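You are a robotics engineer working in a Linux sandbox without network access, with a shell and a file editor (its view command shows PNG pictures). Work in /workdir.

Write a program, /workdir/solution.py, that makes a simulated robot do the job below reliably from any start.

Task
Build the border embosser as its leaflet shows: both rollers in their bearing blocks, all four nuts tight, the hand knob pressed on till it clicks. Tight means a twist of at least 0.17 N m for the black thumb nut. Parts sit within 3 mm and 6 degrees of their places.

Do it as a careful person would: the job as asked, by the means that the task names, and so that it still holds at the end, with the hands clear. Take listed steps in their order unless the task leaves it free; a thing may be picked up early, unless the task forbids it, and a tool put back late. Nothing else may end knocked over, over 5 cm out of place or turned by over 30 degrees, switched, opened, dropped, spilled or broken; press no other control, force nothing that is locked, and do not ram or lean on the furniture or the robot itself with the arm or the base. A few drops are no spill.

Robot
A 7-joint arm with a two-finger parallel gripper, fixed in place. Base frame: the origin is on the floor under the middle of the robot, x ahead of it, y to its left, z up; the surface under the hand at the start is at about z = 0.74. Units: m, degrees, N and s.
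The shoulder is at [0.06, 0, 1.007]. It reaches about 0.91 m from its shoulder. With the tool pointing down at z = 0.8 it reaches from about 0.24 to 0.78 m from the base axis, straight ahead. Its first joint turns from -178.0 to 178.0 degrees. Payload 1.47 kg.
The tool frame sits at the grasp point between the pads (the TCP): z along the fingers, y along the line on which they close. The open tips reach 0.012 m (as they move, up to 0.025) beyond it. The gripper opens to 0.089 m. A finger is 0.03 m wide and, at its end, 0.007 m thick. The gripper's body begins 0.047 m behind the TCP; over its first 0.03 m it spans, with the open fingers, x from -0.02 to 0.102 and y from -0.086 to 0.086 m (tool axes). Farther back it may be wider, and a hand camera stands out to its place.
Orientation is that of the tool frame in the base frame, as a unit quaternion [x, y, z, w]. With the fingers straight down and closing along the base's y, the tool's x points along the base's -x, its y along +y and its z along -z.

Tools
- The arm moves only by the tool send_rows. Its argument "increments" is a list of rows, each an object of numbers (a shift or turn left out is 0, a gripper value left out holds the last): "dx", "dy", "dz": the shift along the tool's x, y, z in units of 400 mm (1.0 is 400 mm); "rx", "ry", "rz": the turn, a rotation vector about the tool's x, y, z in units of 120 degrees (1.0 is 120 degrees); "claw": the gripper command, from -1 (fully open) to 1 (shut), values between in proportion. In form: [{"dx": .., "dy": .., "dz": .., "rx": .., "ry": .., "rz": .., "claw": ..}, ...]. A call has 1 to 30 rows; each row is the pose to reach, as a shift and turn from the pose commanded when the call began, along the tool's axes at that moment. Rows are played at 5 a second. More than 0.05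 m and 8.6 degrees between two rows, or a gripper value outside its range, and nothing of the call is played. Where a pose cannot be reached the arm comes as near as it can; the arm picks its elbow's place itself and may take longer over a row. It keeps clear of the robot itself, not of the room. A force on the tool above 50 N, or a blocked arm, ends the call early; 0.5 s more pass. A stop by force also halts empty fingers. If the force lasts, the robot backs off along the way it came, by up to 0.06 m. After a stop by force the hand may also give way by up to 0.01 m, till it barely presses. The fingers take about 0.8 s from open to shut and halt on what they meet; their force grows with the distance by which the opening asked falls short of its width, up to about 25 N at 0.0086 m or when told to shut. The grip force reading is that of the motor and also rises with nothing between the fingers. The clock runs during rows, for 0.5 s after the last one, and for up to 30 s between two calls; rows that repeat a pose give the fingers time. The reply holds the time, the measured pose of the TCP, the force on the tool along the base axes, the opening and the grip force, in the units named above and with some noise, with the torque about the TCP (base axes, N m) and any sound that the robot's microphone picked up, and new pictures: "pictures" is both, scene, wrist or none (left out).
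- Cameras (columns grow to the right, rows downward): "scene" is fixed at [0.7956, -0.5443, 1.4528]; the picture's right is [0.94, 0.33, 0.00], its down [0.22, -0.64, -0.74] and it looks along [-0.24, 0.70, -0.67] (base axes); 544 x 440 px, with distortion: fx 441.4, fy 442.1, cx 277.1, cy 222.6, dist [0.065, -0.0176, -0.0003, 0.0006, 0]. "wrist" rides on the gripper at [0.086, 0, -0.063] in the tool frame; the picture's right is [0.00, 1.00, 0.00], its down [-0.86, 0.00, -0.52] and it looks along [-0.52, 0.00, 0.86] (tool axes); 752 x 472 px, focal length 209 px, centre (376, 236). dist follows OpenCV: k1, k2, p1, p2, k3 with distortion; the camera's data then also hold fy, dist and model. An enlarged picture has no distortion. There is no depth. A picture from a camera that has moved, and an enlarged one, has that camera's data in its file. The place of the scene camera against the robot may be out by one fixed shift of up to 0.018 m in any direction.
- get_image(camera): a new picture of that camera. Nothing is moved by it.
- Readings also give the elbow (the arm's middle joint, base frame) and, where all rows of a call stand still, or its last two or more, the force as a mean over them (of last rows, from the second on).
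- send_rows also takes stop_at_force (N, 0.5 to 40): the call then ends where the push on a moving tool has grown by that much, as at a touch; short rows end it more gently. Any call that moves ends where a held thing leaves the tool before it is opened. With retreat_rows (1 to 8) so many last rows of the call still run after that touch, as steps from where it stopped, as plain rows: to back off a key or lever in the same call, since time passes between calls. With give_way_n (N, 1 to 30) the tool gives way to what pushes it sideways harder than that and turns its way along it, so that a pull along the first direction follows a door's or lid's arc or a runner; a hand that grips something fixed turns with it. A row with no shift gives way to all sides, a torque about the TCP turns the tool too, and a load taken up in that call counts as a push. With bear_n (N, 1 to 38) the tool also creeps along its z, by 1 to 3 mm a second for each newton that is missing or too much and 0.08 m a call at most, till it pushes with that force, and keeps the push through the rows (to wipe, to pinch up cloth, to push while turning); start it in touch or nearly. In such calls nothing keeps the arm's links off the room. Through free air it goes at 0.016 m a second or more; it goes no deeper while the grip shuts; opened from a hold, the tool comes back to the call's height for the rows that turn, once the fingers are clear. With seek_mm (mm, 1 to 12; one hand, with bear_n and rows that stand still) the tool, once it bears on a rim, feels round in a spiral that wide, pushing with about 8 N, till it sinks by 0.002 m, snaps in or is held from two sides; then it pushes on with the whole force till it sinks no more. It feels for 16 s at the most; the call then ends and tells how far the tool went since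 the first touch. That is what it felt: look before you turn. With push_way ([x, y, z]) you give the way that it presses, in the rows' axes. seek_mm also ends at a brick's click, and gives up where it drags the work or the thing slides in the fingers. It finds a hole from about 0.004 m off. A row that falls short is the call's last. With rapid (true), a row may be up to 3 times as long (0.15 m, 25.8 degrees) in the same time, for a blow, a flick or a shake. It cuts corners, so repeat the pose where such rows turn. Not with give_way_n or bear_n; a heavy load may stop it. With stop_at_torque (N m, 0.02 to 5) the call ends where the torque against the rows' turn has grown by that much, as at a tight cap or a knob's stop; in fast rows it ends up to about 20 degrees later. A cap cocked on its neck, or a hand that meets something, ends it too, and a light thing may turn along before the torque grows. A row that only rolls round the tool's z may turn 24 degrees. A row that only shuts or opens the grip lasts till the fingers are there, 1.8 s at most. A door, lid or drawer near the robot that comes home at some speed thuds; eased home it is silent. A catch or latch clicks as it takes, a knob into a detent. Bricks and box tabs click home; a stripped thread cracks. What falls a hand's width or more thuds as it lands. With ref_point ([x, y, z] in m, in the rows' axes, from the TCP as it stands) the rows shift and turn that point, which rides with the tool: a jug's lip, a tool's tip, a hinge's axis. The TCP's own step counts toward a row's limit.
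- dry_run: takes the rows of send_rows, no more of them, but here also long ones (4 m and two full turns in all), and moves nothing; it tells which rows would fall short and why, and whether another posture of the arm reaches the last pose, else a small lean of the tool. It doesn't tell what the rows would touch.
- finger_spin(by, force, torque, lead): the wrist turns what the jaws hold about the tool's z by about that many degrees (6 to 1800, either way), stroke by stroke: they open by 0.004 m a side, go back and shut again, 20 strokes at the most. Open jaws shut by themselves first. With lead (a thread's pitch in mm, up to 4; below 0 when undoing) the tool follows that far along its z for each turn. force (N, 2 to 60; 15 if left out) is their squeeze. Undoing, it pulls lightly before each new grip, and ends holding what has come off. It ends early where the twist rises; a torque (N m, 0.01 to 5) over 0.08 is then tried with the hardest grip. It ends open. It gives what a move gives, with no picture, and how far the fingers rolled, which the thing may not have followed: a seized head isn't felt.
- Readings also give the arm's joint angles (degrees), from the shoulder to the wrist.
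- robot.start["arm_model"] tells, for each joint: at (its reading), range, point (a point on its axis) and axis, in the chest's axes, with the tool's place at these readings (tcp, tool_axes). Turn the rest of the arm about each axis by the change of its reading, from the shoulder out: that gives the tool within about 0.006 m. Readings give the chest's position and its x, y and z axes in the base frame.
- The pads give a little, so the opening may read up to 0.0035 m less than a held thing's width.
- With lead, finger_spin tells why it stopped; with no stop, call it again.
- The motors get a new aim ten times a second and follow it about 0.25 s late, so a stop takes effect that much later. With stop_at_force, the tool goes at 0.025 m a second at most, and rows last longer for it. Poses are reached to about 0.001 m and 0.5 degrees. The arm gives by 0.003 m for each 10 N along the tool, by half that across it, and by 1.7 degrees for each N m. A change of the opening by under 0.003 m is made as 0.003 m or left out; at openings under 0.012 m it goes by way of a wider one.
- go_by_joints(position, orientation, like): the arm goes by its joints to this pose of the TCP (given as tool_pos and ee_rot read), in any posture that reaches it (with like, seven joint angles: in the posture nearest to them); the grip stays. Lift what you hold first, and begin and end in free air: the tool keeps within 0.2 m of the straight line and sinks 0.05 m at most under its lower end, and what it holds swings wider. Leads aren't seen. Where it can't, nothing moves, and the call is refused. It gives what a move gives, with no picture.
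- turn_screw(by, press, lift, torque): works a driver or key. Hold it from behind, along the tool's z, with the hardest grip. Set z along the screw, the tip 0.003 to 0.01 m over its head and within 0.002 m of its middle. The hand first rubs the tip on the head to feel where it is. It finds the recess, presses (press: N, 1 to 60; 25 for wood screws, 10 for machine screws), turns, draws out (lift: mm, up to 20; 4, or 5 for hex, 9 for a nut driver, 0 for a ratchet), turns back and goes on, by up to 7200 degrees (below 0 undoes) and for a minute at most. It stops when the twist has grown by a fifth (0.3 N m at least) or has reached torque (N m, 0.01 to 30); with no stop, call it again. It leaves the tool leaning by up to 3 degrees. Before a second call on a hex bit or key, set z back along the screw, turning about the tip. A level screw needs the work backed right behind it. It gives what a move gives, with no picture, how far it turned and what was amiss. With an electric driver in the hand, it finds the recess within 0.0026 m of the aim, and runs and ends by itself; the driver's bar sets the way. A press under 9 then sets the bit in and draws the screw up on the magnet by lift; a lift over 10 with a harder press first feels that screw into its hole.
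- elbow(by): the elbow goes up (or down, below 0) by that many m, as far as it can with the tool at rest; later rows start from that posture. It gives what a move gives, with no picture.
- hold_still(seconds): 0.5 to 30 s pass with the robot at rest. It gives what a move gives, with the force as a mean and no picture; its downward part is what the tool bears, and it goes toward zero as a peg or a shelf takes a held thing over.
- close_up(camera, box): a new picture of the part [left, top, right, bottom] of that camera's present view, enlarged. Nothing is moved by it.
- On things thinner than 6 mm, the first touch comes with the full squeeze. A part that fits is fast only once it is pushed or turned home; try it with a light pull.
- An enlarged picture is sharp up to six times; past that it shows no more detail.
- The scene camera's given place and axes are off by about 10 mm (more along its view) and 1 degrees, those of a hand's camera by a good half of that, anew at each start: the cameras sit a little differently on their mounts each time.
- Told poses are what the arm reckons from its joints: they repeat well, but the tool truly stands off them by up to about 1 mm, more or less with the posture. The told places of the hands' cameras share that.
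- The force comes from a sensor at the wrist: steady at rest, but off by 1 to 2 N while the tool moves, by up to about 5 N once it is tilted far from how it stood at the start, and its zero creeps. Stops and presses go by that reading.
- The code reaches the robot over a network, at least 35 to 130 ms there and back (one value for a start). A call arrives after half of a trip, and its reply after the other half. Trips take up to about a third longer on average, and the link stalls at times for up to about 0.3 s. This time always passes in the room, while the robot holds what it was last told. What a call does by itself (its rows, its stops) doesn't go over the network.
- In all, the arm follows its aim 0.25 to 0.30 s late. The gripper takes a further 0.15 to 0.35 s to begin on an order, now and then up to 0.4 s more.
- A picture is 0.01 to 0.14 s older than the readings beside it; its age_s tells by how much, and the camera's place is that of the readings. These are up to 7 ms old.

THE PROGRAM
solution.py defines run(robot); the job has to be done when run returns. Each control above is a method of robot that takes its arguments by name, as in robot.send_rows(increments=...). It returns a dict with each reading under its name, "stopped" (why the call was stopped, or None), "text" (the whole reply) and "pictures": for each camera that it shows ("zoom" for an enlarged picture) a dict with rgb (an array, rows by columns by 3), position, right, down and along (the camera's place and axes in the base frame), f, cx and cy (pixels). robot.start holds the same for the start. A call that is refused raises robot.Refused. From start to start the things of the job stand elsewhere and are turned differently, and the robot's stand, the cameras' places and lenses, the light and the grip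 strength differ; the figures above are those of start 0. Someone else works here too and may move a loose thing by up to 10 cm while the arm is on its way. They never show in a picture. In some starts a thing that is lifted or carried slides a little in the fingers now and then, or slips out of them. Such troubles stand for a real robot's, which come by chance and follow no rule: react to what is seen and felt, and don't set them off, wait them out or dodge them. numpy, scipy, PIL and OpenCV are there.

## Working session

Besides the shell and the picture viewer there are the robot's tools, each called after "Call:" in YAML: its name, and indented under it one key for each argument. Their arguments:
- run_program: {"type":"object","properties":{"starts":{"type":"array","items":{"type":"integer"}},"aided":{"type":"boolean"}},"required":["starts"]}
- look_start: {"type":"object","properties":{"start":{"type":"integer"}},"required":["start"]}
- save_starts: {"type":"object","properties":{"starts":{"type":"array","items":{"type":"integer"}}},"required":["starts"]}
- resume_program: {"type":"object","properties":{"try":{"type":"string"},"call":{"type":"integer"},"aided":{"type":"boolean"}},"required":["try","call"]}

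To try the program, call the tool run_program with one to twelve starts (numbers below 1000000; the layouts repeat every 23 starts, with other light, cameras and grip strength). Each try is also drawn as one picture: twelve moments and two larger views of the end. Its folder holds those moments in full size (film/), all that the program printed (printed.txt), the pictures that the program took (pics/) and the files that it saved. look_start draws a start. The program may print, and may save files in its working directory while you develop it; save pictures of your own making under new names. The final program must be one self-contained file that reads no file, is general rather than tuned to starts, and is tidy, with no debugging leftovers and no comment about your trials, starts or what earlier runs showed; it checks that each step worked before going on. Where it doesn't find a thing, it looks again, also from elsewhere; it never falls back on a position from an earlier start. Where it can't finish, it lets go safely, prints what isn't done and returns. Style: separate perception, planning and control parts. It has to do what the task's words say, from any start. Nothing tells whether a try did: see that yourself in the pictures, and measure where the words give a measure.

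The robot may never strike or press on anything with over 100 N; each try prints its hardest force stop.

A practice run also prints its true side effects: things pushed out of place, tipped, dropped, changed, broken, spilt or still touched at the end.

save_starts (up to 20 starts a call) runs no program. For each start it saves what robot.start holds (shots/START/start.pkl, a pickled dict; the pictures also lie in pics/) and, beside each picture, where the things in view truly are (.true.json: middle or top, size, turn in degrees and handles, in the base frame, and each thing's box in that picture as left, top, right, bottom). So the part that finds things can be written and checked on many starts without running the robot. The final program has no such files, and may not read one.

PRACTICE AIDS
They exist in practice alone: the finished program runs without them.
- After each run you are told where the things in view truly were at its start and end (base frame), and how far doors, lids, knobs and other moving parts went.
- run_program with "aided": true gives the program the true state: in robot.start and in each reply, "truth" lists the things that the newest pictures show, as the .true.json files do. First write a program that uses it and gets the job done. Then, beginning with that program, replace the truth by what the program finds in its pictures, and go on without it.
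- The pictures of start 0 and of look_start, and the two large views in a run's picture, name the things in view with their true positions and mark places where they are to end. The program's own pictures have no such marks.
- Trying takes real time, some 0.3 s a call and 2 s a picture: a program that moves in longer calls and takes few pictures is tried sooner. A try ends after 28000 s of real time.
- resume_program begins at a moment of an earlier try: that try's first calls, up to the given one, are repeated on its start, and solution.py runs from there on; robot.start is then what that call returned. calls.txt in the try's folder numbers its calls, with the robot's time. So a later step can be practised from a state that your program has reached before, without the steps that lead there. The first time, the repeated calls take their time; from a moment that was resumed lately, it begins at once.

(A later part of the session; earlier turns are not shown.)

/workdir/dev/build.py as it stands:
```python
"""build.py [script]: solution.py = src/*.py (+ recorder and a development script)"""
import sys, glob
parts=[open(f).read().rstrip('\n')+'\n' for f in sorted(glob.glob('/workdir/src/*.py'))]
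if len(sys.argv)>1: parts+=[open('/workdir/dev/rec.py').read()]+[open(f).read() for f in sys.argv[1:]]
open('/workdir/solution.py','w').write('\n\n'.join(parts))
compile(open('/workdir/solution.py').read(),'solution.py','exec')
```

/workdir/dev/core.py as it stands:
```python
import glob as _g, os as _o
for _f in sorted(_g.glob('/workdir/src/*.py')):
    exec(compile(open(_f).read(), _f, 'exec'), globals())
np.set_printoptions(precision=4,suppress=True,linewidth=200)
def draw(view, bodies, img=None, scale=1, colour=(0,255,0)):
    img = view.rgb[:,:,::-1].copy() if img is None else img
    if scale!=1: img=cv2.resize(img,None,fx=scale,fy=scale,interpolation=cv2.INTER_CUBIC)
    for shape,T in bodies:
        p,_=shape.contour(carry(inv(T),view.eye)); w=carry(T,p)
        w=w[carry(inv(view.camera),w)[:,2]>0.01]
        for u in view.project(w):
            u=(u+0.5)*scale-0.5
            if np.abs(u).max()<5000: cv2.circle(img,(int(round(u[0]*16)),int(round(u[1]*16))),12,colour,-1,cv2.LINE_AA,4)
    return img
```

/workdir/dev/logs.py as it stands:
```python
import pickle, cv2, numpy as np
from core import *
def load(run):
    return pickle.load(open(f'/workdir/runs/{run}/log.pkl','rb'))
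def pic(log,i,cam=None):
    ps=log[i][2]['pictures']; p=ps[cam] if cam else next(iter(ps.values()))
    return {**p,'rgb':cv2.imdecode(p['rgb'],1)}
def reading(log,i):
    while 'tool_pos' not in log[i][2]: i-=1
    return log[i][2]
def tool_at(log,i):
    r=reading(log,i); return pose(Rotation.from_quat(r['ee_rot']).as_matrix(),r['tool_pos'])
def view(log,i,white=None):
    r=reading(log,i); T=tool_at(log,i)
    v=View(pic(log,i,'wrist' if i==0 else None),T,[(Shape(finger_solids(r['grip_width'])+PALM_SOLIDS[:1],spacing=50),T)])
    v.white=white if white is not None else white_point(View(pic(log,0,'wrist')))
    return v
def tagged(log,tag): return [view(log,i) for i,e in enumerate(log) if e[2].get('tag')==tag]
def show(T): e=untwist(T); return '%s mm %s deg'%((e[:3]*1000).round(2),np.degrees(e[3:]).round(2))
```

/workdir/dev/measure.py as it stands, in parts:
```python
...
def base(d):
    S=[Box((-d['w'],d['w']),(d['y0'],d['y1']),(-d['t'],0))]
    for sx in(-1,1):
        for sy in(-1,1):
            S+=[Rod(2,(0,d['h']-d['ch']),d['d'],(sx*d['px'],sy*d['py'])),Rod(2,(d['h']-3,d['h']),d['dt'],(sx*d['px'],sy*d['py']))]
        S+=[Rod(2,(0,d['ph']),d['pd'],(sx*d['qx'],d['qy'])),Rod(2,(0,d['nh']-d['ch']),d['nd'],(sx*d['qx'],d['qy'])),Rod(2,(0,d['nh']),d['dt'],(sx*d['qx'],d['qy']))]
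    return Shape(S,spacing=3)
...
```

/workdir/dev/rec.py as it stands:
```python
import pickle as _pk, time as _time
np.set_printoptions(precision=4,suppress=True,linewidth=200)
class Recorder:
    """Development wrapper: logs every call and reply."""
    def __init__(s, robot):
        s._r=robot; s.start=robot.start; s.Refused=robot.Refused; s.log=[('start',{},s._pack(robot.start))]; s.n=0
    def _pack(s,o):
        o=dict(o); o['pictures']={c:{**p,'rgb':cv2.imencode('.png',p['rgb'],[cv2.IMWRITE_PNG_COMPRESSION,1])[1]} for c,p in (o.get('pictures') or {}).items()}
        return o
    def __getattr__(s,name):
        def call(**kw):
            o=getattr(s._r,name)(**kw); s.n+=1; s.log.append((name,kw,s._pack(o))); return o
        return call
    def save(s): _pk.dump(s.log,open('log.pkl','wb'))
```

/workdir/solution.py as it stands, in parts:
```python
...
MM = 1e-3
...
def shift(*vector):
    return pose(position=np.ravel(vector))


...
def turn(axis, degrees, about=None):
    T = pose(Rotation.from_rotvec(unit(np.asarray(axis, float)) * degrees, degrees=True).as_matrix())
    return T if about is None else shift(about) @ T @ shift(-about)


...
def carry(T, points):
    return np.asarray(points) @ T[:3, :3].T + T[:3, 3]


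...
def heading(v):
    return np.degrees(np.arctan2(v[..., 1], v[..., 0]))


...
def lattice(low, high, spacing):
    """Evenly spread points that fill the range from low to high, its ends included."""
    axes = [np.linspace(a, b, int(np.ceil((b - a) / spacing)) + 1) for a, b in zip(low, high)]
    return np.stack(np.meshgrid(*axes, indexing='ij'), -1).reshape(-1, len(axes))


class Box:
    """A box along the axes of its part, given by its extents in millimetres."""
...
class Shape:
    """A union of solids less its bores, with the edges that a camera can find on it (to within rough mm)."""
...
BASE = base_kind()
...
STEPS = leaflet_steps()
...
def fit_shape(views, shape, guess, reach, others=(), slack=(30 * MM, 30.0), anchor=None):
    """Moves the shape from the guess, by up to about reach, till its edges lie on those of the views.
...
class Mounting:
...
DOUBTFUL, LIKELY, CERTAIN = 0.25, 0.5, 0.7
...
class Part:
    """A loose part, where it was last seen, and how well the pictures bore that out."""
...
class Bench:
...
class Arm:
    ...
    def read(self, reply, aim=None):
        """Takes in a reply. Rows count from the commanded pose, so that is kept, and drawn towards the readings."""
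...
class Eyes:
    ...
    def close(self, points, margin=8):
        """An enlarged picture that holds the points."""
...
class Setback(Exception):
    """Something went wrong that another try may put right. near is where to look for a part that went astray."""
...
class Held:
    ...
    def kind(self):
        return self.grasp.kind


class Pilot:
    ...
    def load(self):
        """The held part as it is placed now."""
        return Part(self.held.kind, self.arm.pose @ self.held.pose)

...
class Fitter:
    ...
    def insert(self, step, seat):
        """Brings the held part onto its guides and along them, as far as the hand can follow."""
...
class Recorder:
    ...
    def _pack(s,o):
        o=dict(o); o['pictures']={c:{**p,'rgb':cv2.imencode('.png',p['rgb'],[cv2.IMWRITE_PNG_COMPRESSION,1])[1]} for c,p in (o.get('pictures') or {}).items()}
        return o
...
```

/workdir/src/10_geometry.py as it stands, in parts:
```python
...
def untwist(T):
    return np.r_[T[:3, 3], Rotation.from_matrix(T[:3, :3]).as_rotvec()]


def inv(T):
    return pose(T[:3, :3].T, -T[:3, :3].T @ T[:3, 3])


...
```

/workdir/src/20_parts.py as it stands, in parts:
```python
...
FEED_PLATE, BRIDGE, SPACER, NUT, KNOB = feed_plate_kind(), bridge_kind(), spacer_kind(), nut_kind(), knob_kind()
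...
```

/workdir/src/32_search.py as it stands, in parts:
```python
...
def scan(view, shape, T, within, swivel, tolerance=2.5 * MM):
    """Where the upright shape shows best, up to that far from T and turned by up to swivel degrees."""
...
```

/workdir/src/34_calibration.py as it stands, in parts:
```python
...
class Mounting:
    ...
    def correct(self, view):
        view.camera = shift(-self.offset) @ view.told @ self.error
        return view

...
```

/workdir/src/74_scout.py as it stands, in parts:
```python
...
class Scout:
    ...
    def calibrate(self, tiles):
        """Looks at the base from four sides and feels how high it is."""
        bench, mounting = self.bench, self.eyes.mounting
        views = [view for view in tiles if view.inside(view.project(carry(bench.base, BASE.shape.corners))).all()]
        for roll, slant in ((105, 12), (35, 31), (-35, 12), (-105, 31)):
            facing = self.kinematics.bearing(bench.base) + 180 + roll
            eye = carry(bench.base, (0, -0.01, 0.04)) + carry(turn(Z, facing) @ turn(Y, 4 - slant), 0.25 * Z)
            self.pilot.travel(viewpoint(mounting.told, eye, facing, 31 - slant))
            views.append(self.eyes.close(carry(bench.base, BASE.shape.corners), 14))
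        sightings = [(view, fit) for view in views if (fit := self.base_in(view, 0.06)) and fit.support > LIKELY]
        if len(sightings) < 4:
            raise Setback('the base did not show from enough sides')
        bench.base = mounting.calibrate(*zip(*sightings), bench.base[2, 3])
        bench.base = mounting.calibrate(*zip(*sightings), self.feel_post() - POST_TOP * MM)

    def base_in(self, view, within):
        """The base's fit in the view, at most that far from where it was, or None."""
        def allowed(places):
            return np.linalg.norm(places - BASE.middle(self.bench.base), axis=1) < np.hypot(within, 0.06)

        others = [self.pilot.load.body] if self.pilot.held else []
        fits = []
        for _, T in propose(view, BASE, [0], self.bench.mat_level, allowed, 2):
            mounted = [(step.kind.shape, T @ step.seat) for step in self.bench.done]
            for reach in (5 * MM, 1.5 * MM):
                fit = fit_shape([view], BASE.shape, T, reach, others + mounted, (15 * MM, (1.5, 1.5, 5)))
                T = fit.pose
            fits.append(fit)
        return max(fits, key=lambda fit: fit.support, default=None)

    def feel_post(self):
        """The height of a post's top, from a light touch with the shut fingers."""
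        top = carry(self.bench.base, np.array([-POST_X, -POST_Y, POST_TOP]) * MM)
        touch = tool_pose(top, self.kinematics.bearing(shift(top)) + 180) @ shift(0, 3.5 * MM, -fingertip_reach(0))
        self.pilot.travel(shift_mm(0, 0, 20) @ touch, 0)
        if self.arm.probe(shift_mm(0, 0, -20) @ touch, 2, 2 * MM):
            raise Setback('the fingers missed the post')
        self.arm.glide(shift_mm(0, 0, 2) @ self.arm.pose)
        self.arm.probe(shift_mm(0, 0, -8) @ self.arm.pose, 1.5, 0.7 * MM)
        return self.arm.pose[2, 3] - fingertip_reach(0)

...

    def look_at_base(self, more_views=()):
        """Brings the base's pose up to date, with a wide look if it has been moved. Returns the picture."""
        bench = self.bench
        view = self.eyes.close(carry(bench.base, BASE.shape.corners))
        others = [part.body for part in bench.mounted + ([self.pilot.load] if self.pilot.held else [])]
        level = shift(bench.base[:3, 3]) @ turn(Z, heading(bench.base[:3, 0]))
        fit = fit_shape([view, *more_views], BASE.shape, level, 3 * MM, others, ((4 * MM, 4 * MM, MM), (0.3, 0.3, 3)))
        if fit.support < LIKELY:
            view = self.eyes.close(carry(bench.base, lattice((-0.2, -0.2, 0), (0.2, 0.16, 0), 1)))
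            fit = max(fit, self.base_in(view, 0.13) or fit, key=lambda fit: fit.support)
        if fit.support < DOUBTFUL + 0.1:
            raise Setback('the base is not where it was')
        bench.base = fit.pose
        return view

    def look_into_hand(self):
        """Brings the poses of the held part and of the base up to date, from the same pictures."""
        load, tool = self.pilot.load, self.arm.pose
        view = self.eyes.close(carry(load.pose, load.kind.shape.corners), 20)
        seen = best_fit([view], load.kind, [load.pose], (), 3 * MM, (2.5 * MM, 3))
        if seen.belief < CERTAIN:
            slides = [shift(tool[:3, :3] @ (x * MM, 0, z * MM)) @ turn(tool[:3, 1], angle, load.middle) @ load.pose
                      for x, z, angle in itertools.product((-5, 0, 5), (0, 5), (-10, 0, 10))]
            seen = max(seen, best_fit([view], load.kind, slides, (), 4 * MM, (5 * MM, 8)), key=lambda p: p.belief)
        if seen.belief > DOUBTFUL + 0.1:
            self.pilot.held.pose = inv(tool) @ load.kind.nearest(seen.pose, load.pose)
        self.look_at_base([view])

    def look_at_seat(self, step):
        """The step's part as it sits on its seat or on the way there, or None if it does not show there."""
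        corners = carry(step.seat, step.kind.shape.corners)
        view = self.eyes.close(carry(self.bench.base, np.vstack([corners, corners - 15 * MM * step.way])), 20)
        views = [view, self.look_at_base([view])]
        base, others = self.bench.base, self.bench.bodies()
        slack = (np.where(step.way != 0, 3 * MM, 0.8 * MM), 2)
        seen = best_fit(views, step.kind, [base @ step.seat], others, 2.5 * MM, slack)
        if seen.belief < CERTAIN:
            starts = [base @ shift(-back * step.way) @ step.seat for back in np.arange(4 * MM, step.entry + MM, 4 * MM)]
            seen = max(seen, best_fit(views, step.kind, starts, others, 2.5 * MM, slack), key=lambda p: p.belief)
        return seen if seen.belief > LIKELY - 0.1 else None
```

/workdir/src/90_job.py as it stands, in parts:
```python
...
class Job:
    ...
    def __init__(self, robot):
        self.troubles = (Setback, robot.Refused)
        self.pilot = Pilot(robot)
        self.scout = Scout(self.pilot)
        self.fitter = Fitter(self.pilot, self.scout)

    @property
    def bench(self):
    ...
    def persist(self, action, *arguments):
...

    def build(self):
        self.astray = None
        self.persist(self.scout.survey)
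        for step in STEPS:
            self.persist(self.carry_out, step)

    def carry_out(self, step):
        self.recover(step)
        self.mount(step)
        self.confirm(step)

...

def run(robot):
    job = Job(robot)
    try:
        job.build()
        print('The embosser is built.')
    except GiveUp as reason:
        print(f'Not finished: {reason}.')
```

View /workdir/view/a.png

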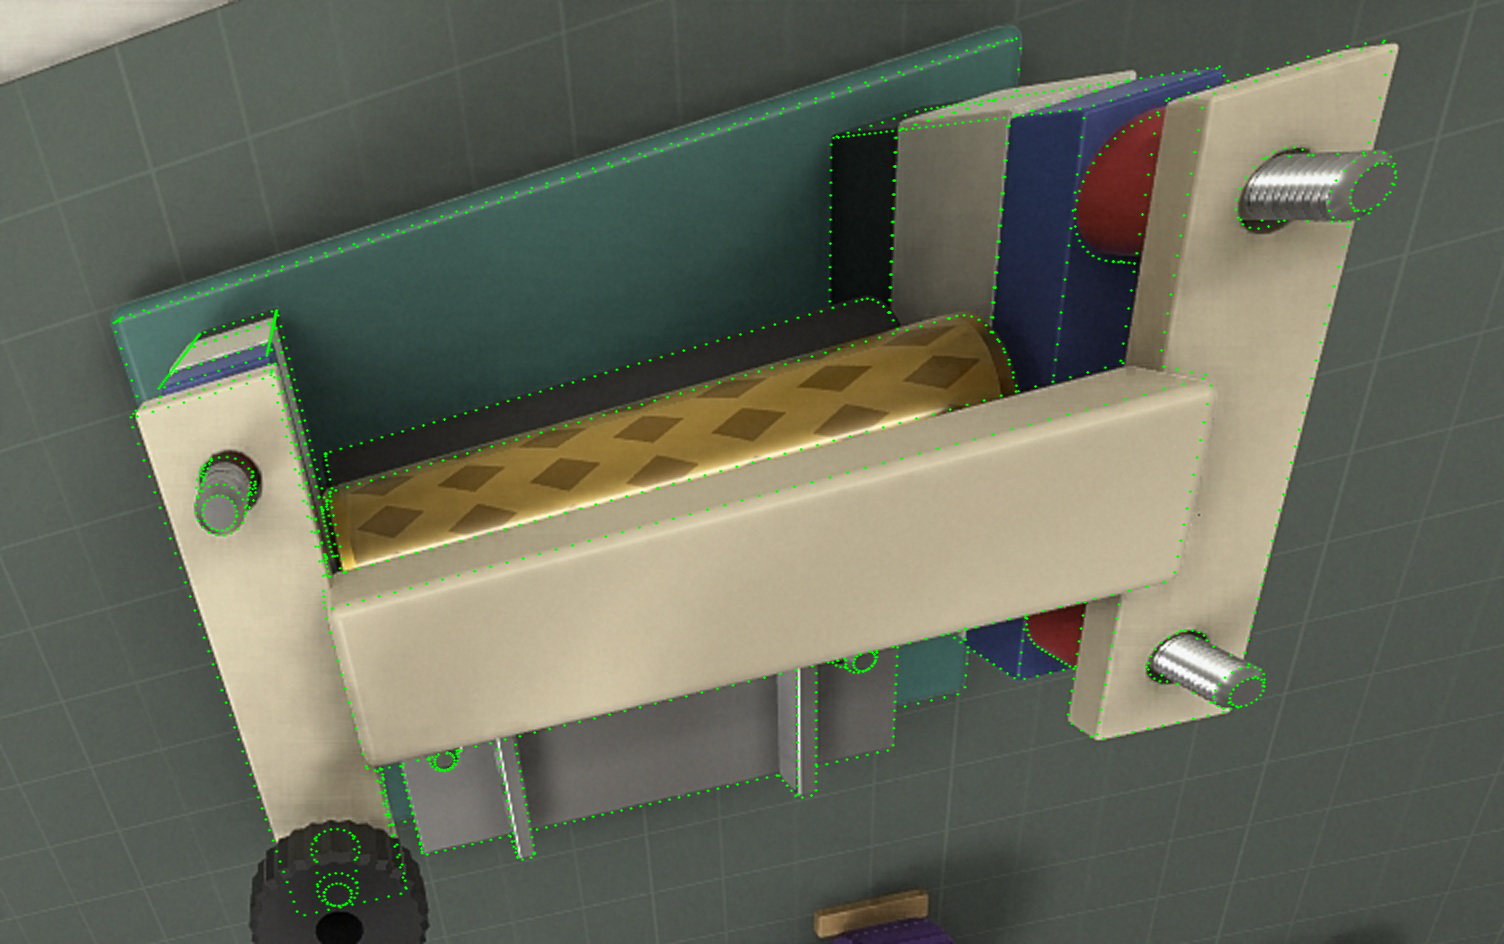

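```bash
cd /workdir; cat > dev/ed.py <<'E'
def sub(f,a,b,n=1):
    f='/workdir/src/'+f if not f.startswith('/') else f
    s=open(f).read(); assert s.count(a)>=1,(f,a); open(f,'w').write(s.replace(a,b,n))
def between(f,a,b,new):
    """replace from the start of a up to the start of b (None: end of file)"""
    f='/workdir/src/'+f if not f.startswith('/') else f
    s=open(f).read(); i=s.index(a); j=len(s) if b is None else s.index(b,i+1); open(f,'w').write(s[:i]+new+s[j:])
E
python3 - <<'E'
import sys; sys.path.insert(0,'dev')
from ed import *
between('74_scout.py','    def base_in(','    def feel_post','''    def base_in(self, view, within, swivel, others=()):
        """The base's fit in the view, at most that far from where it was and turned by at most swivel degrees."""
        built = self.bench.built
        T = scan(view, built, self.bench.base, within, swivel)
        for reach in (5 * MM, 1.5 * MM):
            fit = fit_shape([view], built, T, reach, others, (15 * MM, (1.5, 1.5, 5)))
            T = fit.pose
        return fit

''')
sub('74_scout.py',"(fit := self.base_in(view, 0.06)) and fit.support > LIKELY]","(fit := self.base_in(view, 0.06, 8)).support > LIKELY]")
between('74_scout.py','    def look_at_base(','    def look_into_hand','''    def look_at_base(self, close_view, in_front):
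        """Brings the base's pose up to date, with a wide look if it has been moved. Returns its picture."""
        bench = self.bench
        view = self.eyes.close(carry(bench.base, BASE.shape.corners))
        level = shift(bench.base[:3, 3]) @ turn(Z, heading(bench.base[:3, 0]))
        fit = fit_shape([view, close_view], bench.built, level, 3 * MM, in_front, ((4 * MM, 4 * MM, MM), (0.3, 0.3, 3)))
        if fit.support < LIKELY + 0.05:
            view = self.eyes.close(carry(bench.base, lattice((-0.2, -0.2, 0), (0.2, 0.16, 0), 1)))
            fit = max(fit, self.base_in(view, 0.12, 40, in_front), key=lambda fit: fit.support)
        if fit.support < LIKELY - 0.05:
            raise Setback('the base is not where it was')
        bench.base = fit.pose
        return view

''')
sub('74_scout.py','self.look_at_base([view])\n\n','self.look_at_base(view, [self.pilot.load.body])\n\n')
sub('74_scout.py','views = [view, self.look_at_base([view])]','views = [view, self.look_at_base(view, [(step.kind.shape, self.bench.base @ step.seat)])]')
E
cat > dev/mkresume.py <<'E'
"""mkresume.py RUN CALL [extra scripts]: builds solution.py that goes on from the state saved at that call"""
import sys, pickle, base64, zlib, subprocess
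run,call=sys.argv[1],int(sys.argv[2])
st=pickle.load(open(f'/workdir/runs/{run}/states.pkl','rb'))
s=dict(st[call]); start=next(v['start'] for v in st.values() if v['start'])
s['start']={k:v for k,v in start.items() if k not in('pictures','text')}
s['start']['pictures']={'wrist':{k:v for k,v in start['pictures']['wrist'].items() if k!='rgb'}}
blob=base64.b64encode(zlib.compress(pickle.dumps(s))).decode()
open('/tmp/resume.py','w').write('''
import base64 as _b64, zlib as _zl
_S=_pk.loads(_zl.decompress(_b64.b64decode(%r)))
_N0=%d
def _resume(r):
    s=_S; s['start']['pictures']['wrist']['rgb']=np.zeros((472,752,3),np.uint8)+128
    r.start=s['start']; r.log[0]=('start',{},r._pack(r.start)); r.n=_N0
    r.log+=[('pad',{},{})]*_N0
    job=Job(r); p=job.pilot
    p.eyes.mounting=Mounting(*s['mount']); p.eyes.white=s['white']
    p.arm.read(r.hold_still(seconds=0.5))
    b=p.bench=Bench(s['base']); b.mat,b.fixed=s['mat'],s['fixed']
    if s['board']: lo,hi,T=s['board']; b.board=(Shape([Box(*zip(lo/MM,hi/MM))],spacing=50),T)
    kinds={k.name:k for k in Scout.KINDS}
    b.loose=[Part(kinds[n],T,be) for n,T,be in s['loose']]; b.done=[STEPS[i] for i in s['done']]
    job.astray=s['astray']
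    return job
def _real_run(r):
    job=_resume(r)
    if '_script' in globals(): return _script(job)
    Scout.survey=lambda self:None
    job.work()
'''%(blob,call))
subprocess.run(['python3','/workdir/dev/build.py','/workdir/dev/trace.py','/tmp/resume.py']+sys.argv[3:])
E
python3 - <<'E'
import sys; sys.path.insert(0,'/workdir/dev')
from ed import *
between('90_job.py','    def build(self)','    def carry_out','''    def work(self):
        try:
            self.persist(self.scout.survey)
            for step in STEPS:
                if step not in self.bench.done:
                    self.persist(self.carry_out, step)
            print('The embosser is built.')
        except GiveUp as reason:
            print(f'Not finished: {reason}.')

''')
between('90_job.py','def run(robot)',None,'''def run(robot):
    Job(robot).work()
''')
sub('90_job.py',"        self.fitter = Fitter(self.pilot, self.scout)\n","        self.fitter = Fitter(self.pilot, self.scout)\n        self.astray = None\n")
E
python3 dev/mkresume.py 012_start5 319; wc solution.py
```

```text
  2056  11651 105690 solution.py
```

Call:
resume_program:
  try: "012_start5"
  call: 319

```text
start 5: the program ran to its end; ended at 1354 s after 155 calls; force stops 0; side effects: none; picture: runs/013_start5/film.png
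truly, at the start (base frame, m): black bearing block middle [0.177, 0.501, 0.758], turned -39.0 degrees; black bearing block middle [0.096, 0.55, 0.752], turned -8.0 degrees; white bearing block middle [0.315, 0.527, 0.761], turned -45.0 degrees; white bearing block middle [0.237, 0.449, 0.761], turned -45.0 degrees; blue bearing block middle [0.368, 0.474, 0.754], turned -45.0 degrees; blue bearing block middle [0.267, 0.314, 0.754], turned -65.0 degrees; black rubber roller middle [0.697, 0.159, 0.761], turned -135.0 degrees; gold pattern roller middle [0.653, 0.104, 0.761], turned -136.0 degrees; silver feed plate middle [0.346, 0.182, 0.753], turned -155.0 degrees; cream bridge middle [0.163, 0.375, 0.762], turned -45.0 degrees; red spacer middle [0.648, -0.021, 0.753], turned -150.0 degrees; red spacer middle [0.54, 0.041, 0.753], turned -127.0 degrees; red spacer middle [0.585, -0.052, 0.753], turned 145.0 degrees; red spacer middle [0.673, -0.107, 0.747], turned -118.0 degrees; black thumb nut middle [0.482, 0.077, 0.753], turned 160.0 degrees; black thumb nut middle [0.468, 0.016, 0.753], turned -55.0 degrees
truly, at the end (base frame, m): black bearing block middle [0.522, 0.267, 0.772], turned -45.0 degrees; black bearing block middle [0.437, 0.352, 0.772], turned -45.0 degrees; white bearing block middle [0.437, 0.352, 0.799], turned -45.0 degrees; white bearing block middle [0.522, 0.267, 0.799], turned -45.0 degrees; blue bearing block middle [0.437, 0.351, 0.823], turned -45.0 degrees; blue bearing block middle [0.521, 0.267, 0.823], turned -45.0 degrees; black rubber roller middle [0.479, 0.309, 0.783], turned 45.0 degrees; gold pattern roller middle [0.484, 0.305, 0.814], turned 45.0 degrees; silver feed plate middle [0.449, 0.279, 0.801], turned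 135.0 degrees; cream bridge middle [0.48, 0.309, 0.853], turned 135.0 degrees; red spacer middle [0.417, 0.332, 0.838], turned -100.0 degrees; red spacer middle [0.542, 0.287, 0.838], turned -107.0 degrees; red spacer middle [0.457, 0.372, 0.838], turned -159.0 degrees; red spacer middle [0.502, 0.247, 0.838], turned -81.0 degrees; black thumb nut middle [0.417, 0.332, 0.859], turned 159.0 degrees; black thumb nut middle [0.502, 0.247, 0.859], turned -27.0 degrees
The embosser is built.
```

```bash
cd /workdir; cut -c1-220 runs/013_start5/trace.txt
```

```text
 320    509 STEP 14 thumb nut
 320    509    take [ 166. -163.   -9.] cost 1 lean 0/1 roll -2/13 [ 0.  0. 28.]
 322    512    look_again ('0.90', '[ 0.1 -0.3  1.8] [ 0.  0. -0.]')
 326    519    held w 24.3 [0.5 0.2 0. ]
 329    522       base [-0.6 -0.  -0.3] [-0.   0.5 -0.1] 0.77 z 759.8
 329    522    in hand [-0.4 -0.4  0.3] [-1.1  1.2  0. ] [0.  0.  0.2] 0.91
 336    531       stop: stopped in row 2: the force on the tool changed by as much as was asked; the commanded pose now lies on the ro | heard None F [0.5 0.  0.3] w 0.0239
 337    533    inserted [-0.2 -0.3  6.5] [ 0.   0.1 -0.2] [0.41 0.05 0.32] [ 41.7   9.5   0.6 119.    1.4  52.3  11.9]
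 342    537       base [-0.3 -0.2  0.1] [-0.1  0.1 -0.1] 0.77 z 759.9
 342    537    seat ('0.86', '[-0.2  0.1  6.5] [ 0.6 -0.2  0. ]')
 345    592    spin (720, 0.22, np.float64(1.0)) 720.0 6 [ 28.2   9.1  15.1 118.9  -2.5  52.8   2.1] [-0.01, 0.05, 0.01]
 347    644    spin (720, 0.22, np.float64(1.0)) 720.0 6 [ 24.1   9.6  19.1 119.   -2.6  52.7   1.8] [0.0, 0.08, 0.01]
 349    697    spin (720, 0.22, np.float64(1.0)) 720.0 6 [ 22.6  10.2  20.2 118.6  -1.9  52.9   1.1] [-0.02, 0.04, 0.0]
 351    714       stop: the twist at the wrist rose to the torque asked for | heard None F [0.15 0.26 0.56] w 0.0372
 351    714    spin (720, 0.22, np.float64(0.24908317027331606)) 45.0 2 [ 22.3   9.9  20.6 119.   -2.1  52.5  -2.7] [0.0, 0.02, 0.0]
 354    715       base [ 0.4 -0.   0. ] [ 0.1 -0.2  0. ] 0.77 z 759.9
 354    715    seat ('0.85', '[-0.2  0.3  0.6] [ 0.4  0.  -0. ]')
 354    715 STEP 15 thumb nut
 354    715    take [ 282. -171.   -8.] cost 0 lean 0/0 roll -2/1 [ 0.  0. 28.]
 356    719    look_again ('0.92', '[ 0.1 -0.1  1.8] [0. 0. 0.]')
 360    726    held w 24.9 [0.4 0.3 0.2]
 363    729       base [-0.4  0.4 -0. ] [ 0.   0.3 -0.1] 0.76 z 759.8
 363    729    in hand [-0.8  0.4 -0.3] [ 0.7  0.6 -0. ] [-0.6  0.2 -0.3] 0.90
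 368    736       stop: stopped in row 2: the force on the tool changed by as much as was asked; the commanded pose now lies on the ro | heard None F [0.6 1.6 0.8] w 0.0249
 369    737    inserted [0.4 0.4 6.8] [ 0.1  0.1 -0.1] [0.55 0.97 0.77] [ 19.7  22.9  12.8 101.   -6.3  57.5   5.4]
 374    741       base [0.5 0.  0.3] [ 0.1 -0.1  0. ] 0.78 z 760.1
 374    741    seat ('0.86', '[-0.3  0.4  6. ] [ 0.2 -0.1  0. ]')
 377    795    spin (720, 0.22, np.float64(1.0)) 720.0 6 [ 19.6  21.   12.8 103.2  -6.4  55.4   4.7] [-0.05, 0.07, 0.0]
 379    848    spin (720, 0.22, np.float64(1.0)) 720.0 6 [ 19.6  20.9  12.7 103.6  -6.3  54.6   5.1] [-0.02, 0.05, 0.0]
 381    900    spin (720, 0.22, np.float64(0.9783691487402923)) 720.0 6 [ 19.5  20.9  12.7 104.   -6.2  54.2   5.2] [-0.13, 0.09, 0.0]
 383    914       stop: the twist at the wrist rose to the torque asked for | heard None F [0.4  0.87 0.07] w 0.0352
 383    914    spin (720, 0.22, np.float64(0.025)) 20.0 2 [ 24.2  20.8   7.4 103.9  -3.7  54.   40.6] [-0.1, 0.06, 0.0]
 386    915       base [-0.3 -0.3 -0.1] [0.1 0.  0.1] 0.79 z 760.0
 386    915    seat ('0.86', '[-0.1  0.2 -0.1] [-0.3  0.  -0. ]')
 386    915 STEP 16 thumb nut
 386    915    take [ 379. -151.   -7.] cost 1 lean 0/0 roll -6/-17 [ 0.  0. 28.]
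 388    919    look_again ('0.90', '[-0.4  0.5  1.6] [ 0.  0. -0.]')
 392    926    held w 25.3 [0.6 0.5 0.2]
 395    931       base [ 0.4 -0.  -0.3] [-0.1  0.   0. ] 0.77 z 759.7
 395    931    in hand [-1.  -0.1 -0.1] [-1.4  0.6  0. ] [-0.8  0.4 -0.1] 0.91
 402    940       stop: stopped in row 2: the force on the tool changed by as much as was asked; the commanded pose now lies on the ro | heard None F [0.2 0.5 0.3] w 0.0253
 403    941    inserted [0.5 0.5 6.4] [-0.2 -0.1 -0.1] [0.22 0.51 0.25] [ 23.2  20.8  21.8 105.3  -7.8  56.4 -11.4]
 408    945       base [-0.2 -0.1  0.1] [-0.1 -0.   0. ] 0.80 z 759.8
 408    945    seat ('0.81', '[-0.3  0.3  6.3] [ 0.3 -0.5  0. ]')
 411    999    spin (720, 0.22, np.float64(1.0)) 720.0 6 [ 26.2  19.6  19.  105.5  -8.1  56.7   6.2] [-0.09, 0.05, 0.0]
 413   1050    spin (720, 0.22, np.float64(1.0)) 720.0 6 [ 26.4  19.8  18.7 105.5  -8.1  56.5   6.8] [-0.1, 0.06, 0.01]
 415   1102    spin (720, 0.22, np.float64(1.0)) 720.0 6 [ 26.8  19.9  18.5 105.5  -8.5  56.3   7.5] [-0.09, 0.03, 0.0]
 417   1116       stop: the twist at the wrist rose to the torque asked for | heard None F [0.12 0.82 0.17] w 0.0352
 417   1116    spin (720, 0.22, np.float64(0.14156035212844598)) 21.0 2 [ 30.6  19.5  14.3 105.9  -6.7  55.9  37.1] [-0.09, 0.03, 0.0]
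 420   1117       base [-0.4 -0.1 -0.2] [ 0.1  0.1 -0. ] 0.78 z 759.6
 420   1117    seat ('0.89', '[-0.2  0.3  0.5] [-0.  -0.1  0. ]')
 420   1117 STEP 17 thumb nut
 420   1117    take [ 201. -215.   -7.] cost 2 lean 0/0 roll -6/-31 [ 0.  0. 28.]
 422   1122    look_again ('0.89', '[ 0.2 -0.5  1.6] [0. 0. 0.]')
 426   1128    held w 23.6 [ 0.3  0.8 -0.1]
 429   1131       base [0.7 0.2 0.6] [-0.1 -0.2  0.1] 0.80 z 760.2
 429   1131    in hand [-0.4 -0.1 -0.2] [-0.7 -0.1  0. ] [-0.4  0.2 -0.2] 0.91
 436   1140    inserted [-0.  -0.3  7. ] [ 0.1 -0.2  0.2] [0.2 0.7 0.1] [ 18.   12.5  11.7 115.3  -2.8  52.8 -28.9]
 441   1144       base [-0.1  0.  -0.3] [ 0.   0.1 -0. ] 0.81 z 759.9
 441   1144    seat ('0.87', '[-0.2  0.2  6. ] [ 0.3  0.1 -0. ]')
 444   1200    spin (720, 0.22, np.float64(1.0)) 720.0 6 [ 17.6  11.7  12.3 115.5  -3.6  52.8   3.1] [-0.12, -0.03, 0.01]
 446   1253    spin (720, 0.22, np.float64(1.0)) 720.0 6 [ 16.9  11.9  13.2 115.9  -4.6  52.1   4. ] [-0.1, 0.0, 0.01]
 448   1306    spin (720, 0.22, np.float64(1.0)) 720.0 6 [ 16.6  12.   13.8 116.3  -5.7  51.6   5. ] [-0.11, 0.06, 0.0]
 450   1320       stop: the twist at the wrist rose to the torque asked for | heard None F [-0.1   1.17 -0.18] w 0.0352
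 450   1320    spin (720, 0.22, np.float64(0.025)) 20.0 2 [ 19.6  11.7  10.7 116.6  -4.9  51.3  37.5] [-0.17, 0.0, 0.0]
 453   1321       base [-0.4 -0.2  0.1] [-0.   0.1  0. ] 0.79 z 760.0
 453   1321    seat ('0.87', '[-0.   0.2  0.2] [ 0.  -0.2 -0. ]')
 453   1321 STEP 18 hand knob
 453   1321    take [  70. -172.    7.] cost 20 lean 0/0 roll 65/72 [ 21.   0. -15.]
 455   1326    look_again ('0.89', '[ 0.9 -0.2  2.4] [ 0.  -0.  -0.1]')
 459   1333    held w 44.5 [-0.3  0.8 -0.9]
 462   1336       base [ 0.1 -0.1 -0.2] [-0.1 -0.2  0.1] 0.82 z 759.8
 462   1336    in hand [ 0.1  0.5 -0.1] [-0.  -0.1  0.2] [ 0.   0.5 -0.1] 0.87
 469   1348       stop: None | heard snap F [ 0.4 -0.8  0.2] w 0.0445
 469   1348    inserted [ 0.2  0.1 -0.4] [ 0. -0.  0.] [ 0.4 -0.8  0.2] [ 18.9  23.6   8.5 109.9  -4.9  46.7  75.1]
 474   1353       base [-0.2  0.3  0.1] [ 0.1  0.2 -0.1] 0.80 z 759.9
 474   1353    seat ('0.84', '[0.6 0.3 1.3] [-0.  -0.  -0.2]')
```

View /workdir/runs/013_start5/film.png

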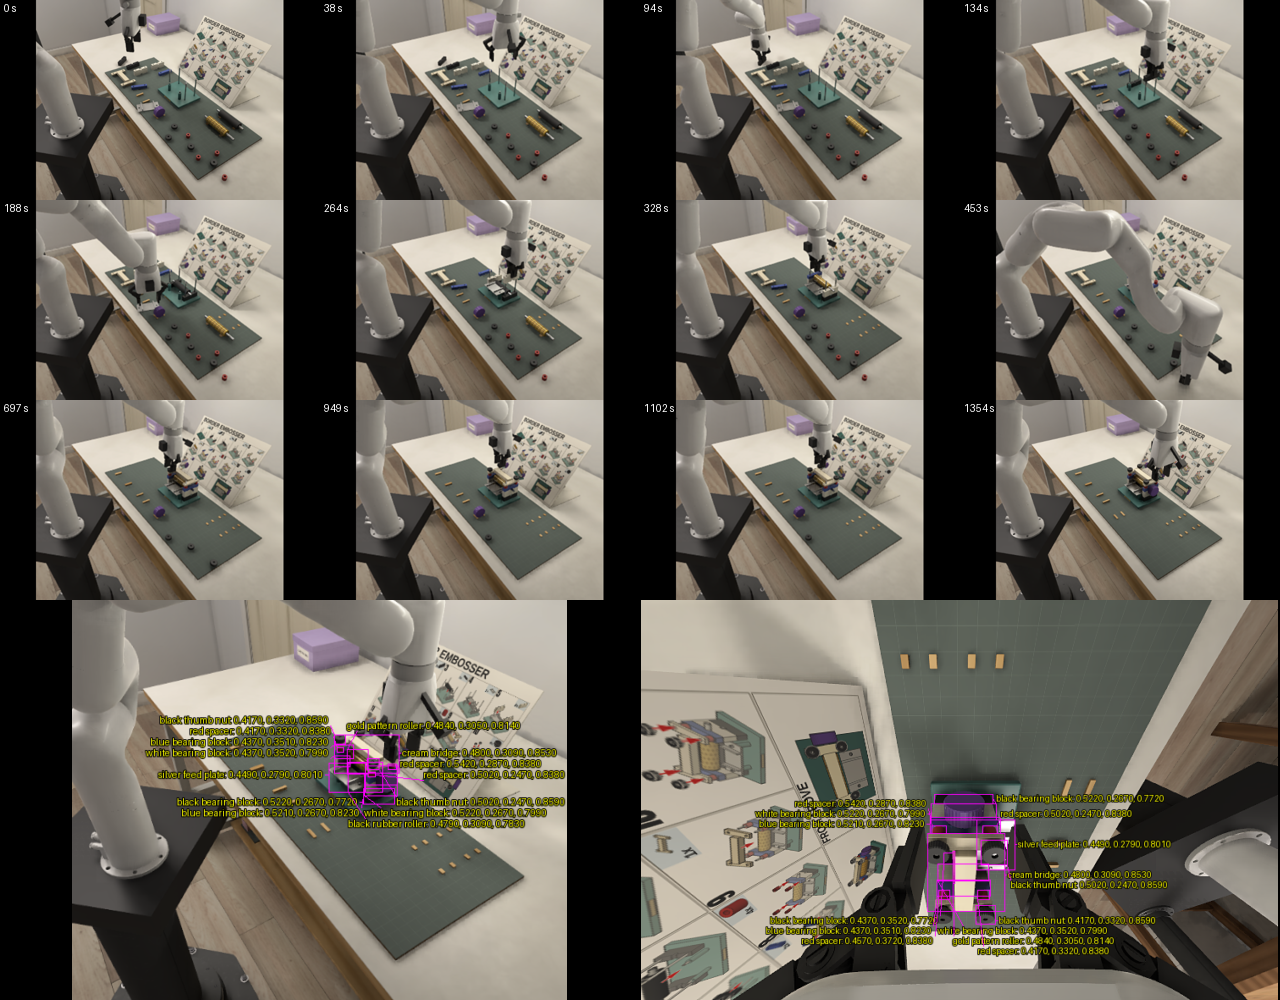

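```bash
cd /workdir; for r in 012_start5 013_start5 011_start3 011_start4 011_start11; do echo $r; ls -l --time-style=full-iso runs/$r | awk '{print $7,$9}' | cut -c1-8,19- | tr '\n' ';'; echo; ls -l --time-style=full-iso runs/$r/pics | sed -n '2p;$p' | awk '{print $7,$9}'; done; ls -l --time-style=full-iso dev/mkresume.py dev/trace.py; cat runs/013_start5/printed.txt; python3 - <<'E'
import sys; sys.path.insert(0,'/workdir/dev')
from logs import *
log=load('013_start5')
print(log[351][2]['text'])
print(log[345][2]['text'])
E
```

```text
012_start5
 ;00:00:00 calls.txt;23:41:45 film;00:00:00 film.png;23:41:21 log.pkl;23:38:54 pics;23:41:21 printed.txt;23:25:19 solution.py;23:41:21 states.pkl;23:41:21 trace.txt;
00:00:00.000000000 000_scene.json
00:00:00.000000000 422_zoom.png
013_start5
 ;00:00:00 calls.txt;00:14:51 film;00:00:00 film.png;00:14:13 log.pkl;00:14:13 pics;00:14:13 printed.txt;23:45:23 solution.py;00:14:13 states.pkl;00:14:13 trace.txt;
00:00:00.000000000 360_zoom.json
00:00:00.000000000 528_zoom.png
011_start3
 ;00:00:00 calls.txt;22:34:34 film;00:00:00 film.png;22:34:29 log.pkl;22:34:27 pics;22:34:29 printed.txt;22:33:56 solution.py;
00:00:00.000000000 000_scene.json
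00:00:00.000000000 037_zoom.png
011_start4
 ;00:00:00 calls.txt;22:34:51 film;00:00:00 film.png;22:34:45 log.pkl;22:34:43 pics;22:34:45 printed.txt;22:34:10 solution.py;
00:00:00.000000000 000_scene.json
00:00:00.000000000 039_zoom.png
011_start11
 ;00:00:00 calls.txt;22:34:17 film;00:00:00 film.png;22:34:12 log.pkl;22:34:09 pics;22:34:12 printed.txt;22:33:39 solution.py;
00:00:00.000000000 000_scene.json
00:00:00.000000000 038_zoom.png
-rw-r--r-- 1 agent agent 1632 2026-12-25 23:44:54.698478266 +0000 dev/mkresume.py
-rw-r--r-- 1 agent agent 4475 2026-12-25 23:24:48.943092712 +0000 dev/trace.py
The embosser is built.
time_s: 713.6
tool_pos: [0.4185, 0.3316, 0.888]
ee_rot: [0.918, 0.395, -0.012, -0.013]
ft_force: [0.2, 0.1, 0.5]
mean force: [0.15, 0.26, 0.56]
moment: [0.0, 0.02, 0.0]
grip_width: 0.0372
grip_force: 0.1
joint angles: [22.3, 9.9, 20.6, 119.0, -2.1, 52.5, -2.7]
elbow: [0.1442, 0.0549, 1.2871]
chest position: [0.0, 0.0001, 1.0071]
chest axes: [[1.0, 0.0, 0.0], [0.0, 1.0, 0.0], [0.0, 0.0, 1.0]]
fingers rolled: 45.0
strokes: 2
stopped: the twist at the wrist rose to the torque asked for
time_s: 591.7
tool_pos: [0.4184, 0.3323, 0.8926]
ee_rot: [0.932, 0.362, -0.005, -0.002]
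ft_force: [0.3, 0.2, 0.4]
mean force: [0.4, 0.23, 0.44]
moment: [-0.01, 0.05, 0.01]
grip_width: 0.038
grip_force: 0.0
joint angles: [28.2, 9.1, 15.1, 118.9, -2.5, 52.8, 2.1]
elbow: [0.1388, 0.058, 1.288]
chest position: [0.0, 0.0001, 1.0071]
chest axes: [[1.0, 0.0, 0.0], [0.0, 1.0, 0.0], [0.0, 0.0, 1.0]]
fingers rolled: 720.0
strokes: 6
```

```bash
cd /workdir; cat > /tmp/a.py <<'E'
import sys,time; sys.path.insert(0,'/workdir/dev')
from logs import *
log=load('013_start5'); st=pickle.load(open('/workdir/runs/013_start5/states.pkl','rb'))
s=st[453]; m=Mounting(*s['mount'])
ims=[]
for i in (329,342,374,408,441,453,461,462,473,474):
    k=max(x for x in st if x<i); s=st[k]
    b=Bench(s['base']); b.done=[STEPS[j] for j in s['done']]
    v=m.correct(view(log,i,s['white']))
    f=fit_shape([v],b.built,b.base,3*MM,(),((4*MM,4*MM,MM),(0.3,0.3,3))); b.base=f.pose
    out=[]
    for j in (6,2,18):
        step=STEPS[j]; oth=[p.body for p in b.assembly if p.kind is not step.kind]
        g=fit_shape([v],step.kind.shape,b.base@step.seat,3*MM,oth,((3*MM,.3*MM,.3*MM),0.3))
        out.append('%s %.2f %.2f %s'%(step.kind.name[:5],g.support,g.share,(untwist(inv(b.base@step.seat)@g.pose)[:3]*1000).round(1)))
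    print(i,out)
    if i in (461,462,473,474): ims.append(draw(v,[(b.built,b.base)]+([(KNOB.shape,b.base@STEPS[18].seat)] if i>470 else [])))
cv2.imwrite('/workdir/view/a.png',np.vstack([np.hstack(ims[:2]),np.hstack(ims[2:])]))
for i in range(463,473):
    r=log[i][2]; print(i,(carry(inv(b.base),r['tool_pos'])*1000).round(1),r['ft_force'],r.get('heard'),r['stopped'])
E
python3 /tmp/a.py
```

```text
329 ['gold  0.89 0.28 [-2.   0.4 -0.3]', 'rubbe 0.88 0.29 [-0.2  0.   0.1]', 'hand  0.26 0.07 [ 1.7  0.1 -0. ]']
342 ['gold  0.88 0.27 [-2.   0.4 -0.5]', 'rubbe 0.88 0.28 [-0.2  0.   0.1]', 'hand  0.41 0.13 [-0.4  0.1 -0. ]']
374 ['gold  0.83 0.37 [-0.4  0.3  0.2]', 'rubbe 0.90 0.23 [-0.5 -0.1  0.1]', 'hand  0.33 0.45 [-3.4  0.  -0. ]']
408 ['gold  0.80 0.34 [-1.8  0.1 -0.3]', 'rubbe 0.93 0.22 [ 0.3 -0.2  0.1]', 'hand  0.00 0.01 [-0.1  0.  -0. ]']
441 ['gold  0.80 0.38 [-0.3  0.4  0.1]', 'rubbe 0.87 0.28 [-0.1 -0.1  0.1]', 'hand  0.12 0.28 [-0.8  0.8 -0.3]']
453 ['gold  0.74 0.34 [-0.1  0.3 -0.1]', 'rubbe 0.53 0.18 [ 1.  -0.2  0. ]', 'hand  0.39 0.93 [ 2.4  0.  -0. ]']
461 ['gold  0.66 0.08 [-0.2  0.1 -0. ]', 'rubbe 0.00 0.00 [0. 0. 0.]', 'hand  0.09 0.53 [-0.4 -0.2 -0. ]']
462 ['gold  0.66 0.20 [-0.   0.1  0. ]', 'rubbe 0.86 0.06 [0.4 0.  0. ]', 'hand  0.17 1.00 [-0.7  0.   0. ]']
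473 ['gold  0.08 0.20 [-0.5 -0.2 -0. ]', 'rubbe 0.00 0.05 [ 0.6 -0.1 -0. ]', 'hand  0.83 1.00 [-0.1  0.1  0.2]']
474 ['gold  0.39 0.31 [-1.1  0.2  0. ]', 'rubbe 0.00 0.03 [-1.  0.  0.]', 'hand  0.80 1.00 [0.1 0.2 0.3]']
463 [110.1   0.7 149.9] [0.0, 0.7, -0.6] None None
464 [110.6   1.2  69.6] [-0.1, 1.0, -0.5] None None
465 [110.2   0.1  69.7] [-0.1, 1.2, -0.5] None None
466 [110.3   0.2  69.6] [0.0, 1.1, -0.6] None None
467 [110.3   0.2  69.6] [0.0, 1.1, -0.5] None None
468 [103.1   0.7  70.3] [-0.1, 1.0, -0.5] None None
469 [91.4  0.5 70.1] [0.4, -0.8, 0.2] snap None
470 [90.7  1.  70.3] [0.0, 1.4, -0.2] None None
471 [111.    1.4  70.2] [0.0, 1.2, -0.3] None None
472 [110.7   1.3 160.7] [-0.2, 1.4, -0.4] None None
```

View /workdir/view/a.png

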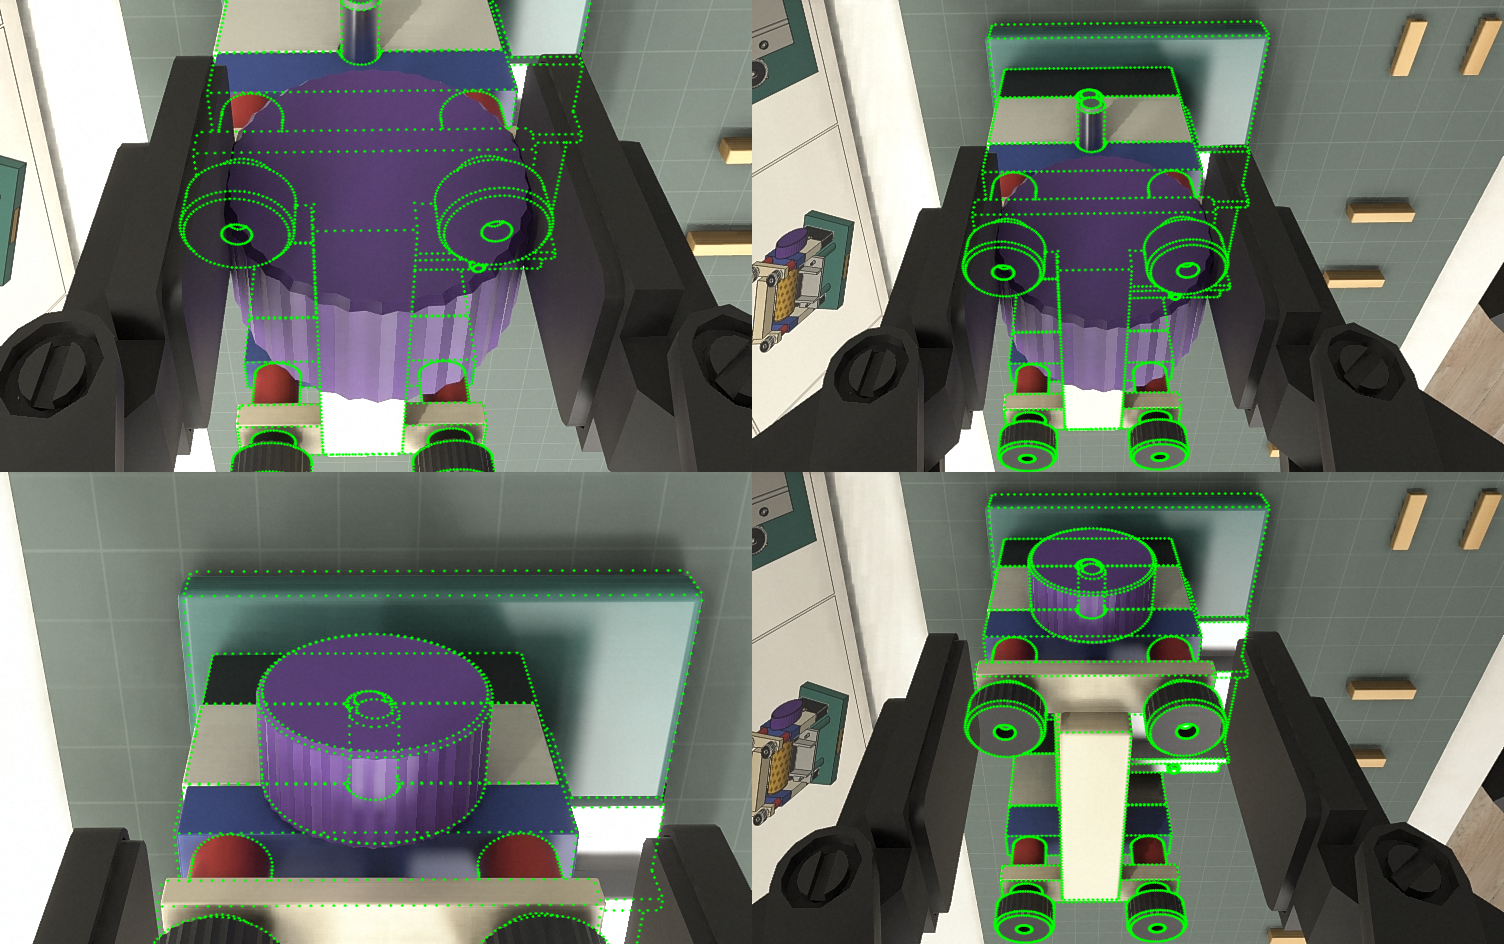

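```bash
cd /workdir; ls runs/012_start5/film | head -30; python3 -c "
import cv2
im=cv2.imread('runs/012_start5/film.png'); cv2.imwrite('view/a.png',cv2.resize(im[600:1000],None,fx=1.2,fy=1.2,interpolation=cv2.INTER_CUBIC))"
```

```text
00_0s.png
01_26s.png
02_54s.png
03_105s.png
04_134s.png
05_169s.png
06_199s.png
07_249s.png
08_311s.png
09_385s.png
10_479s.png
11_589s.png
```

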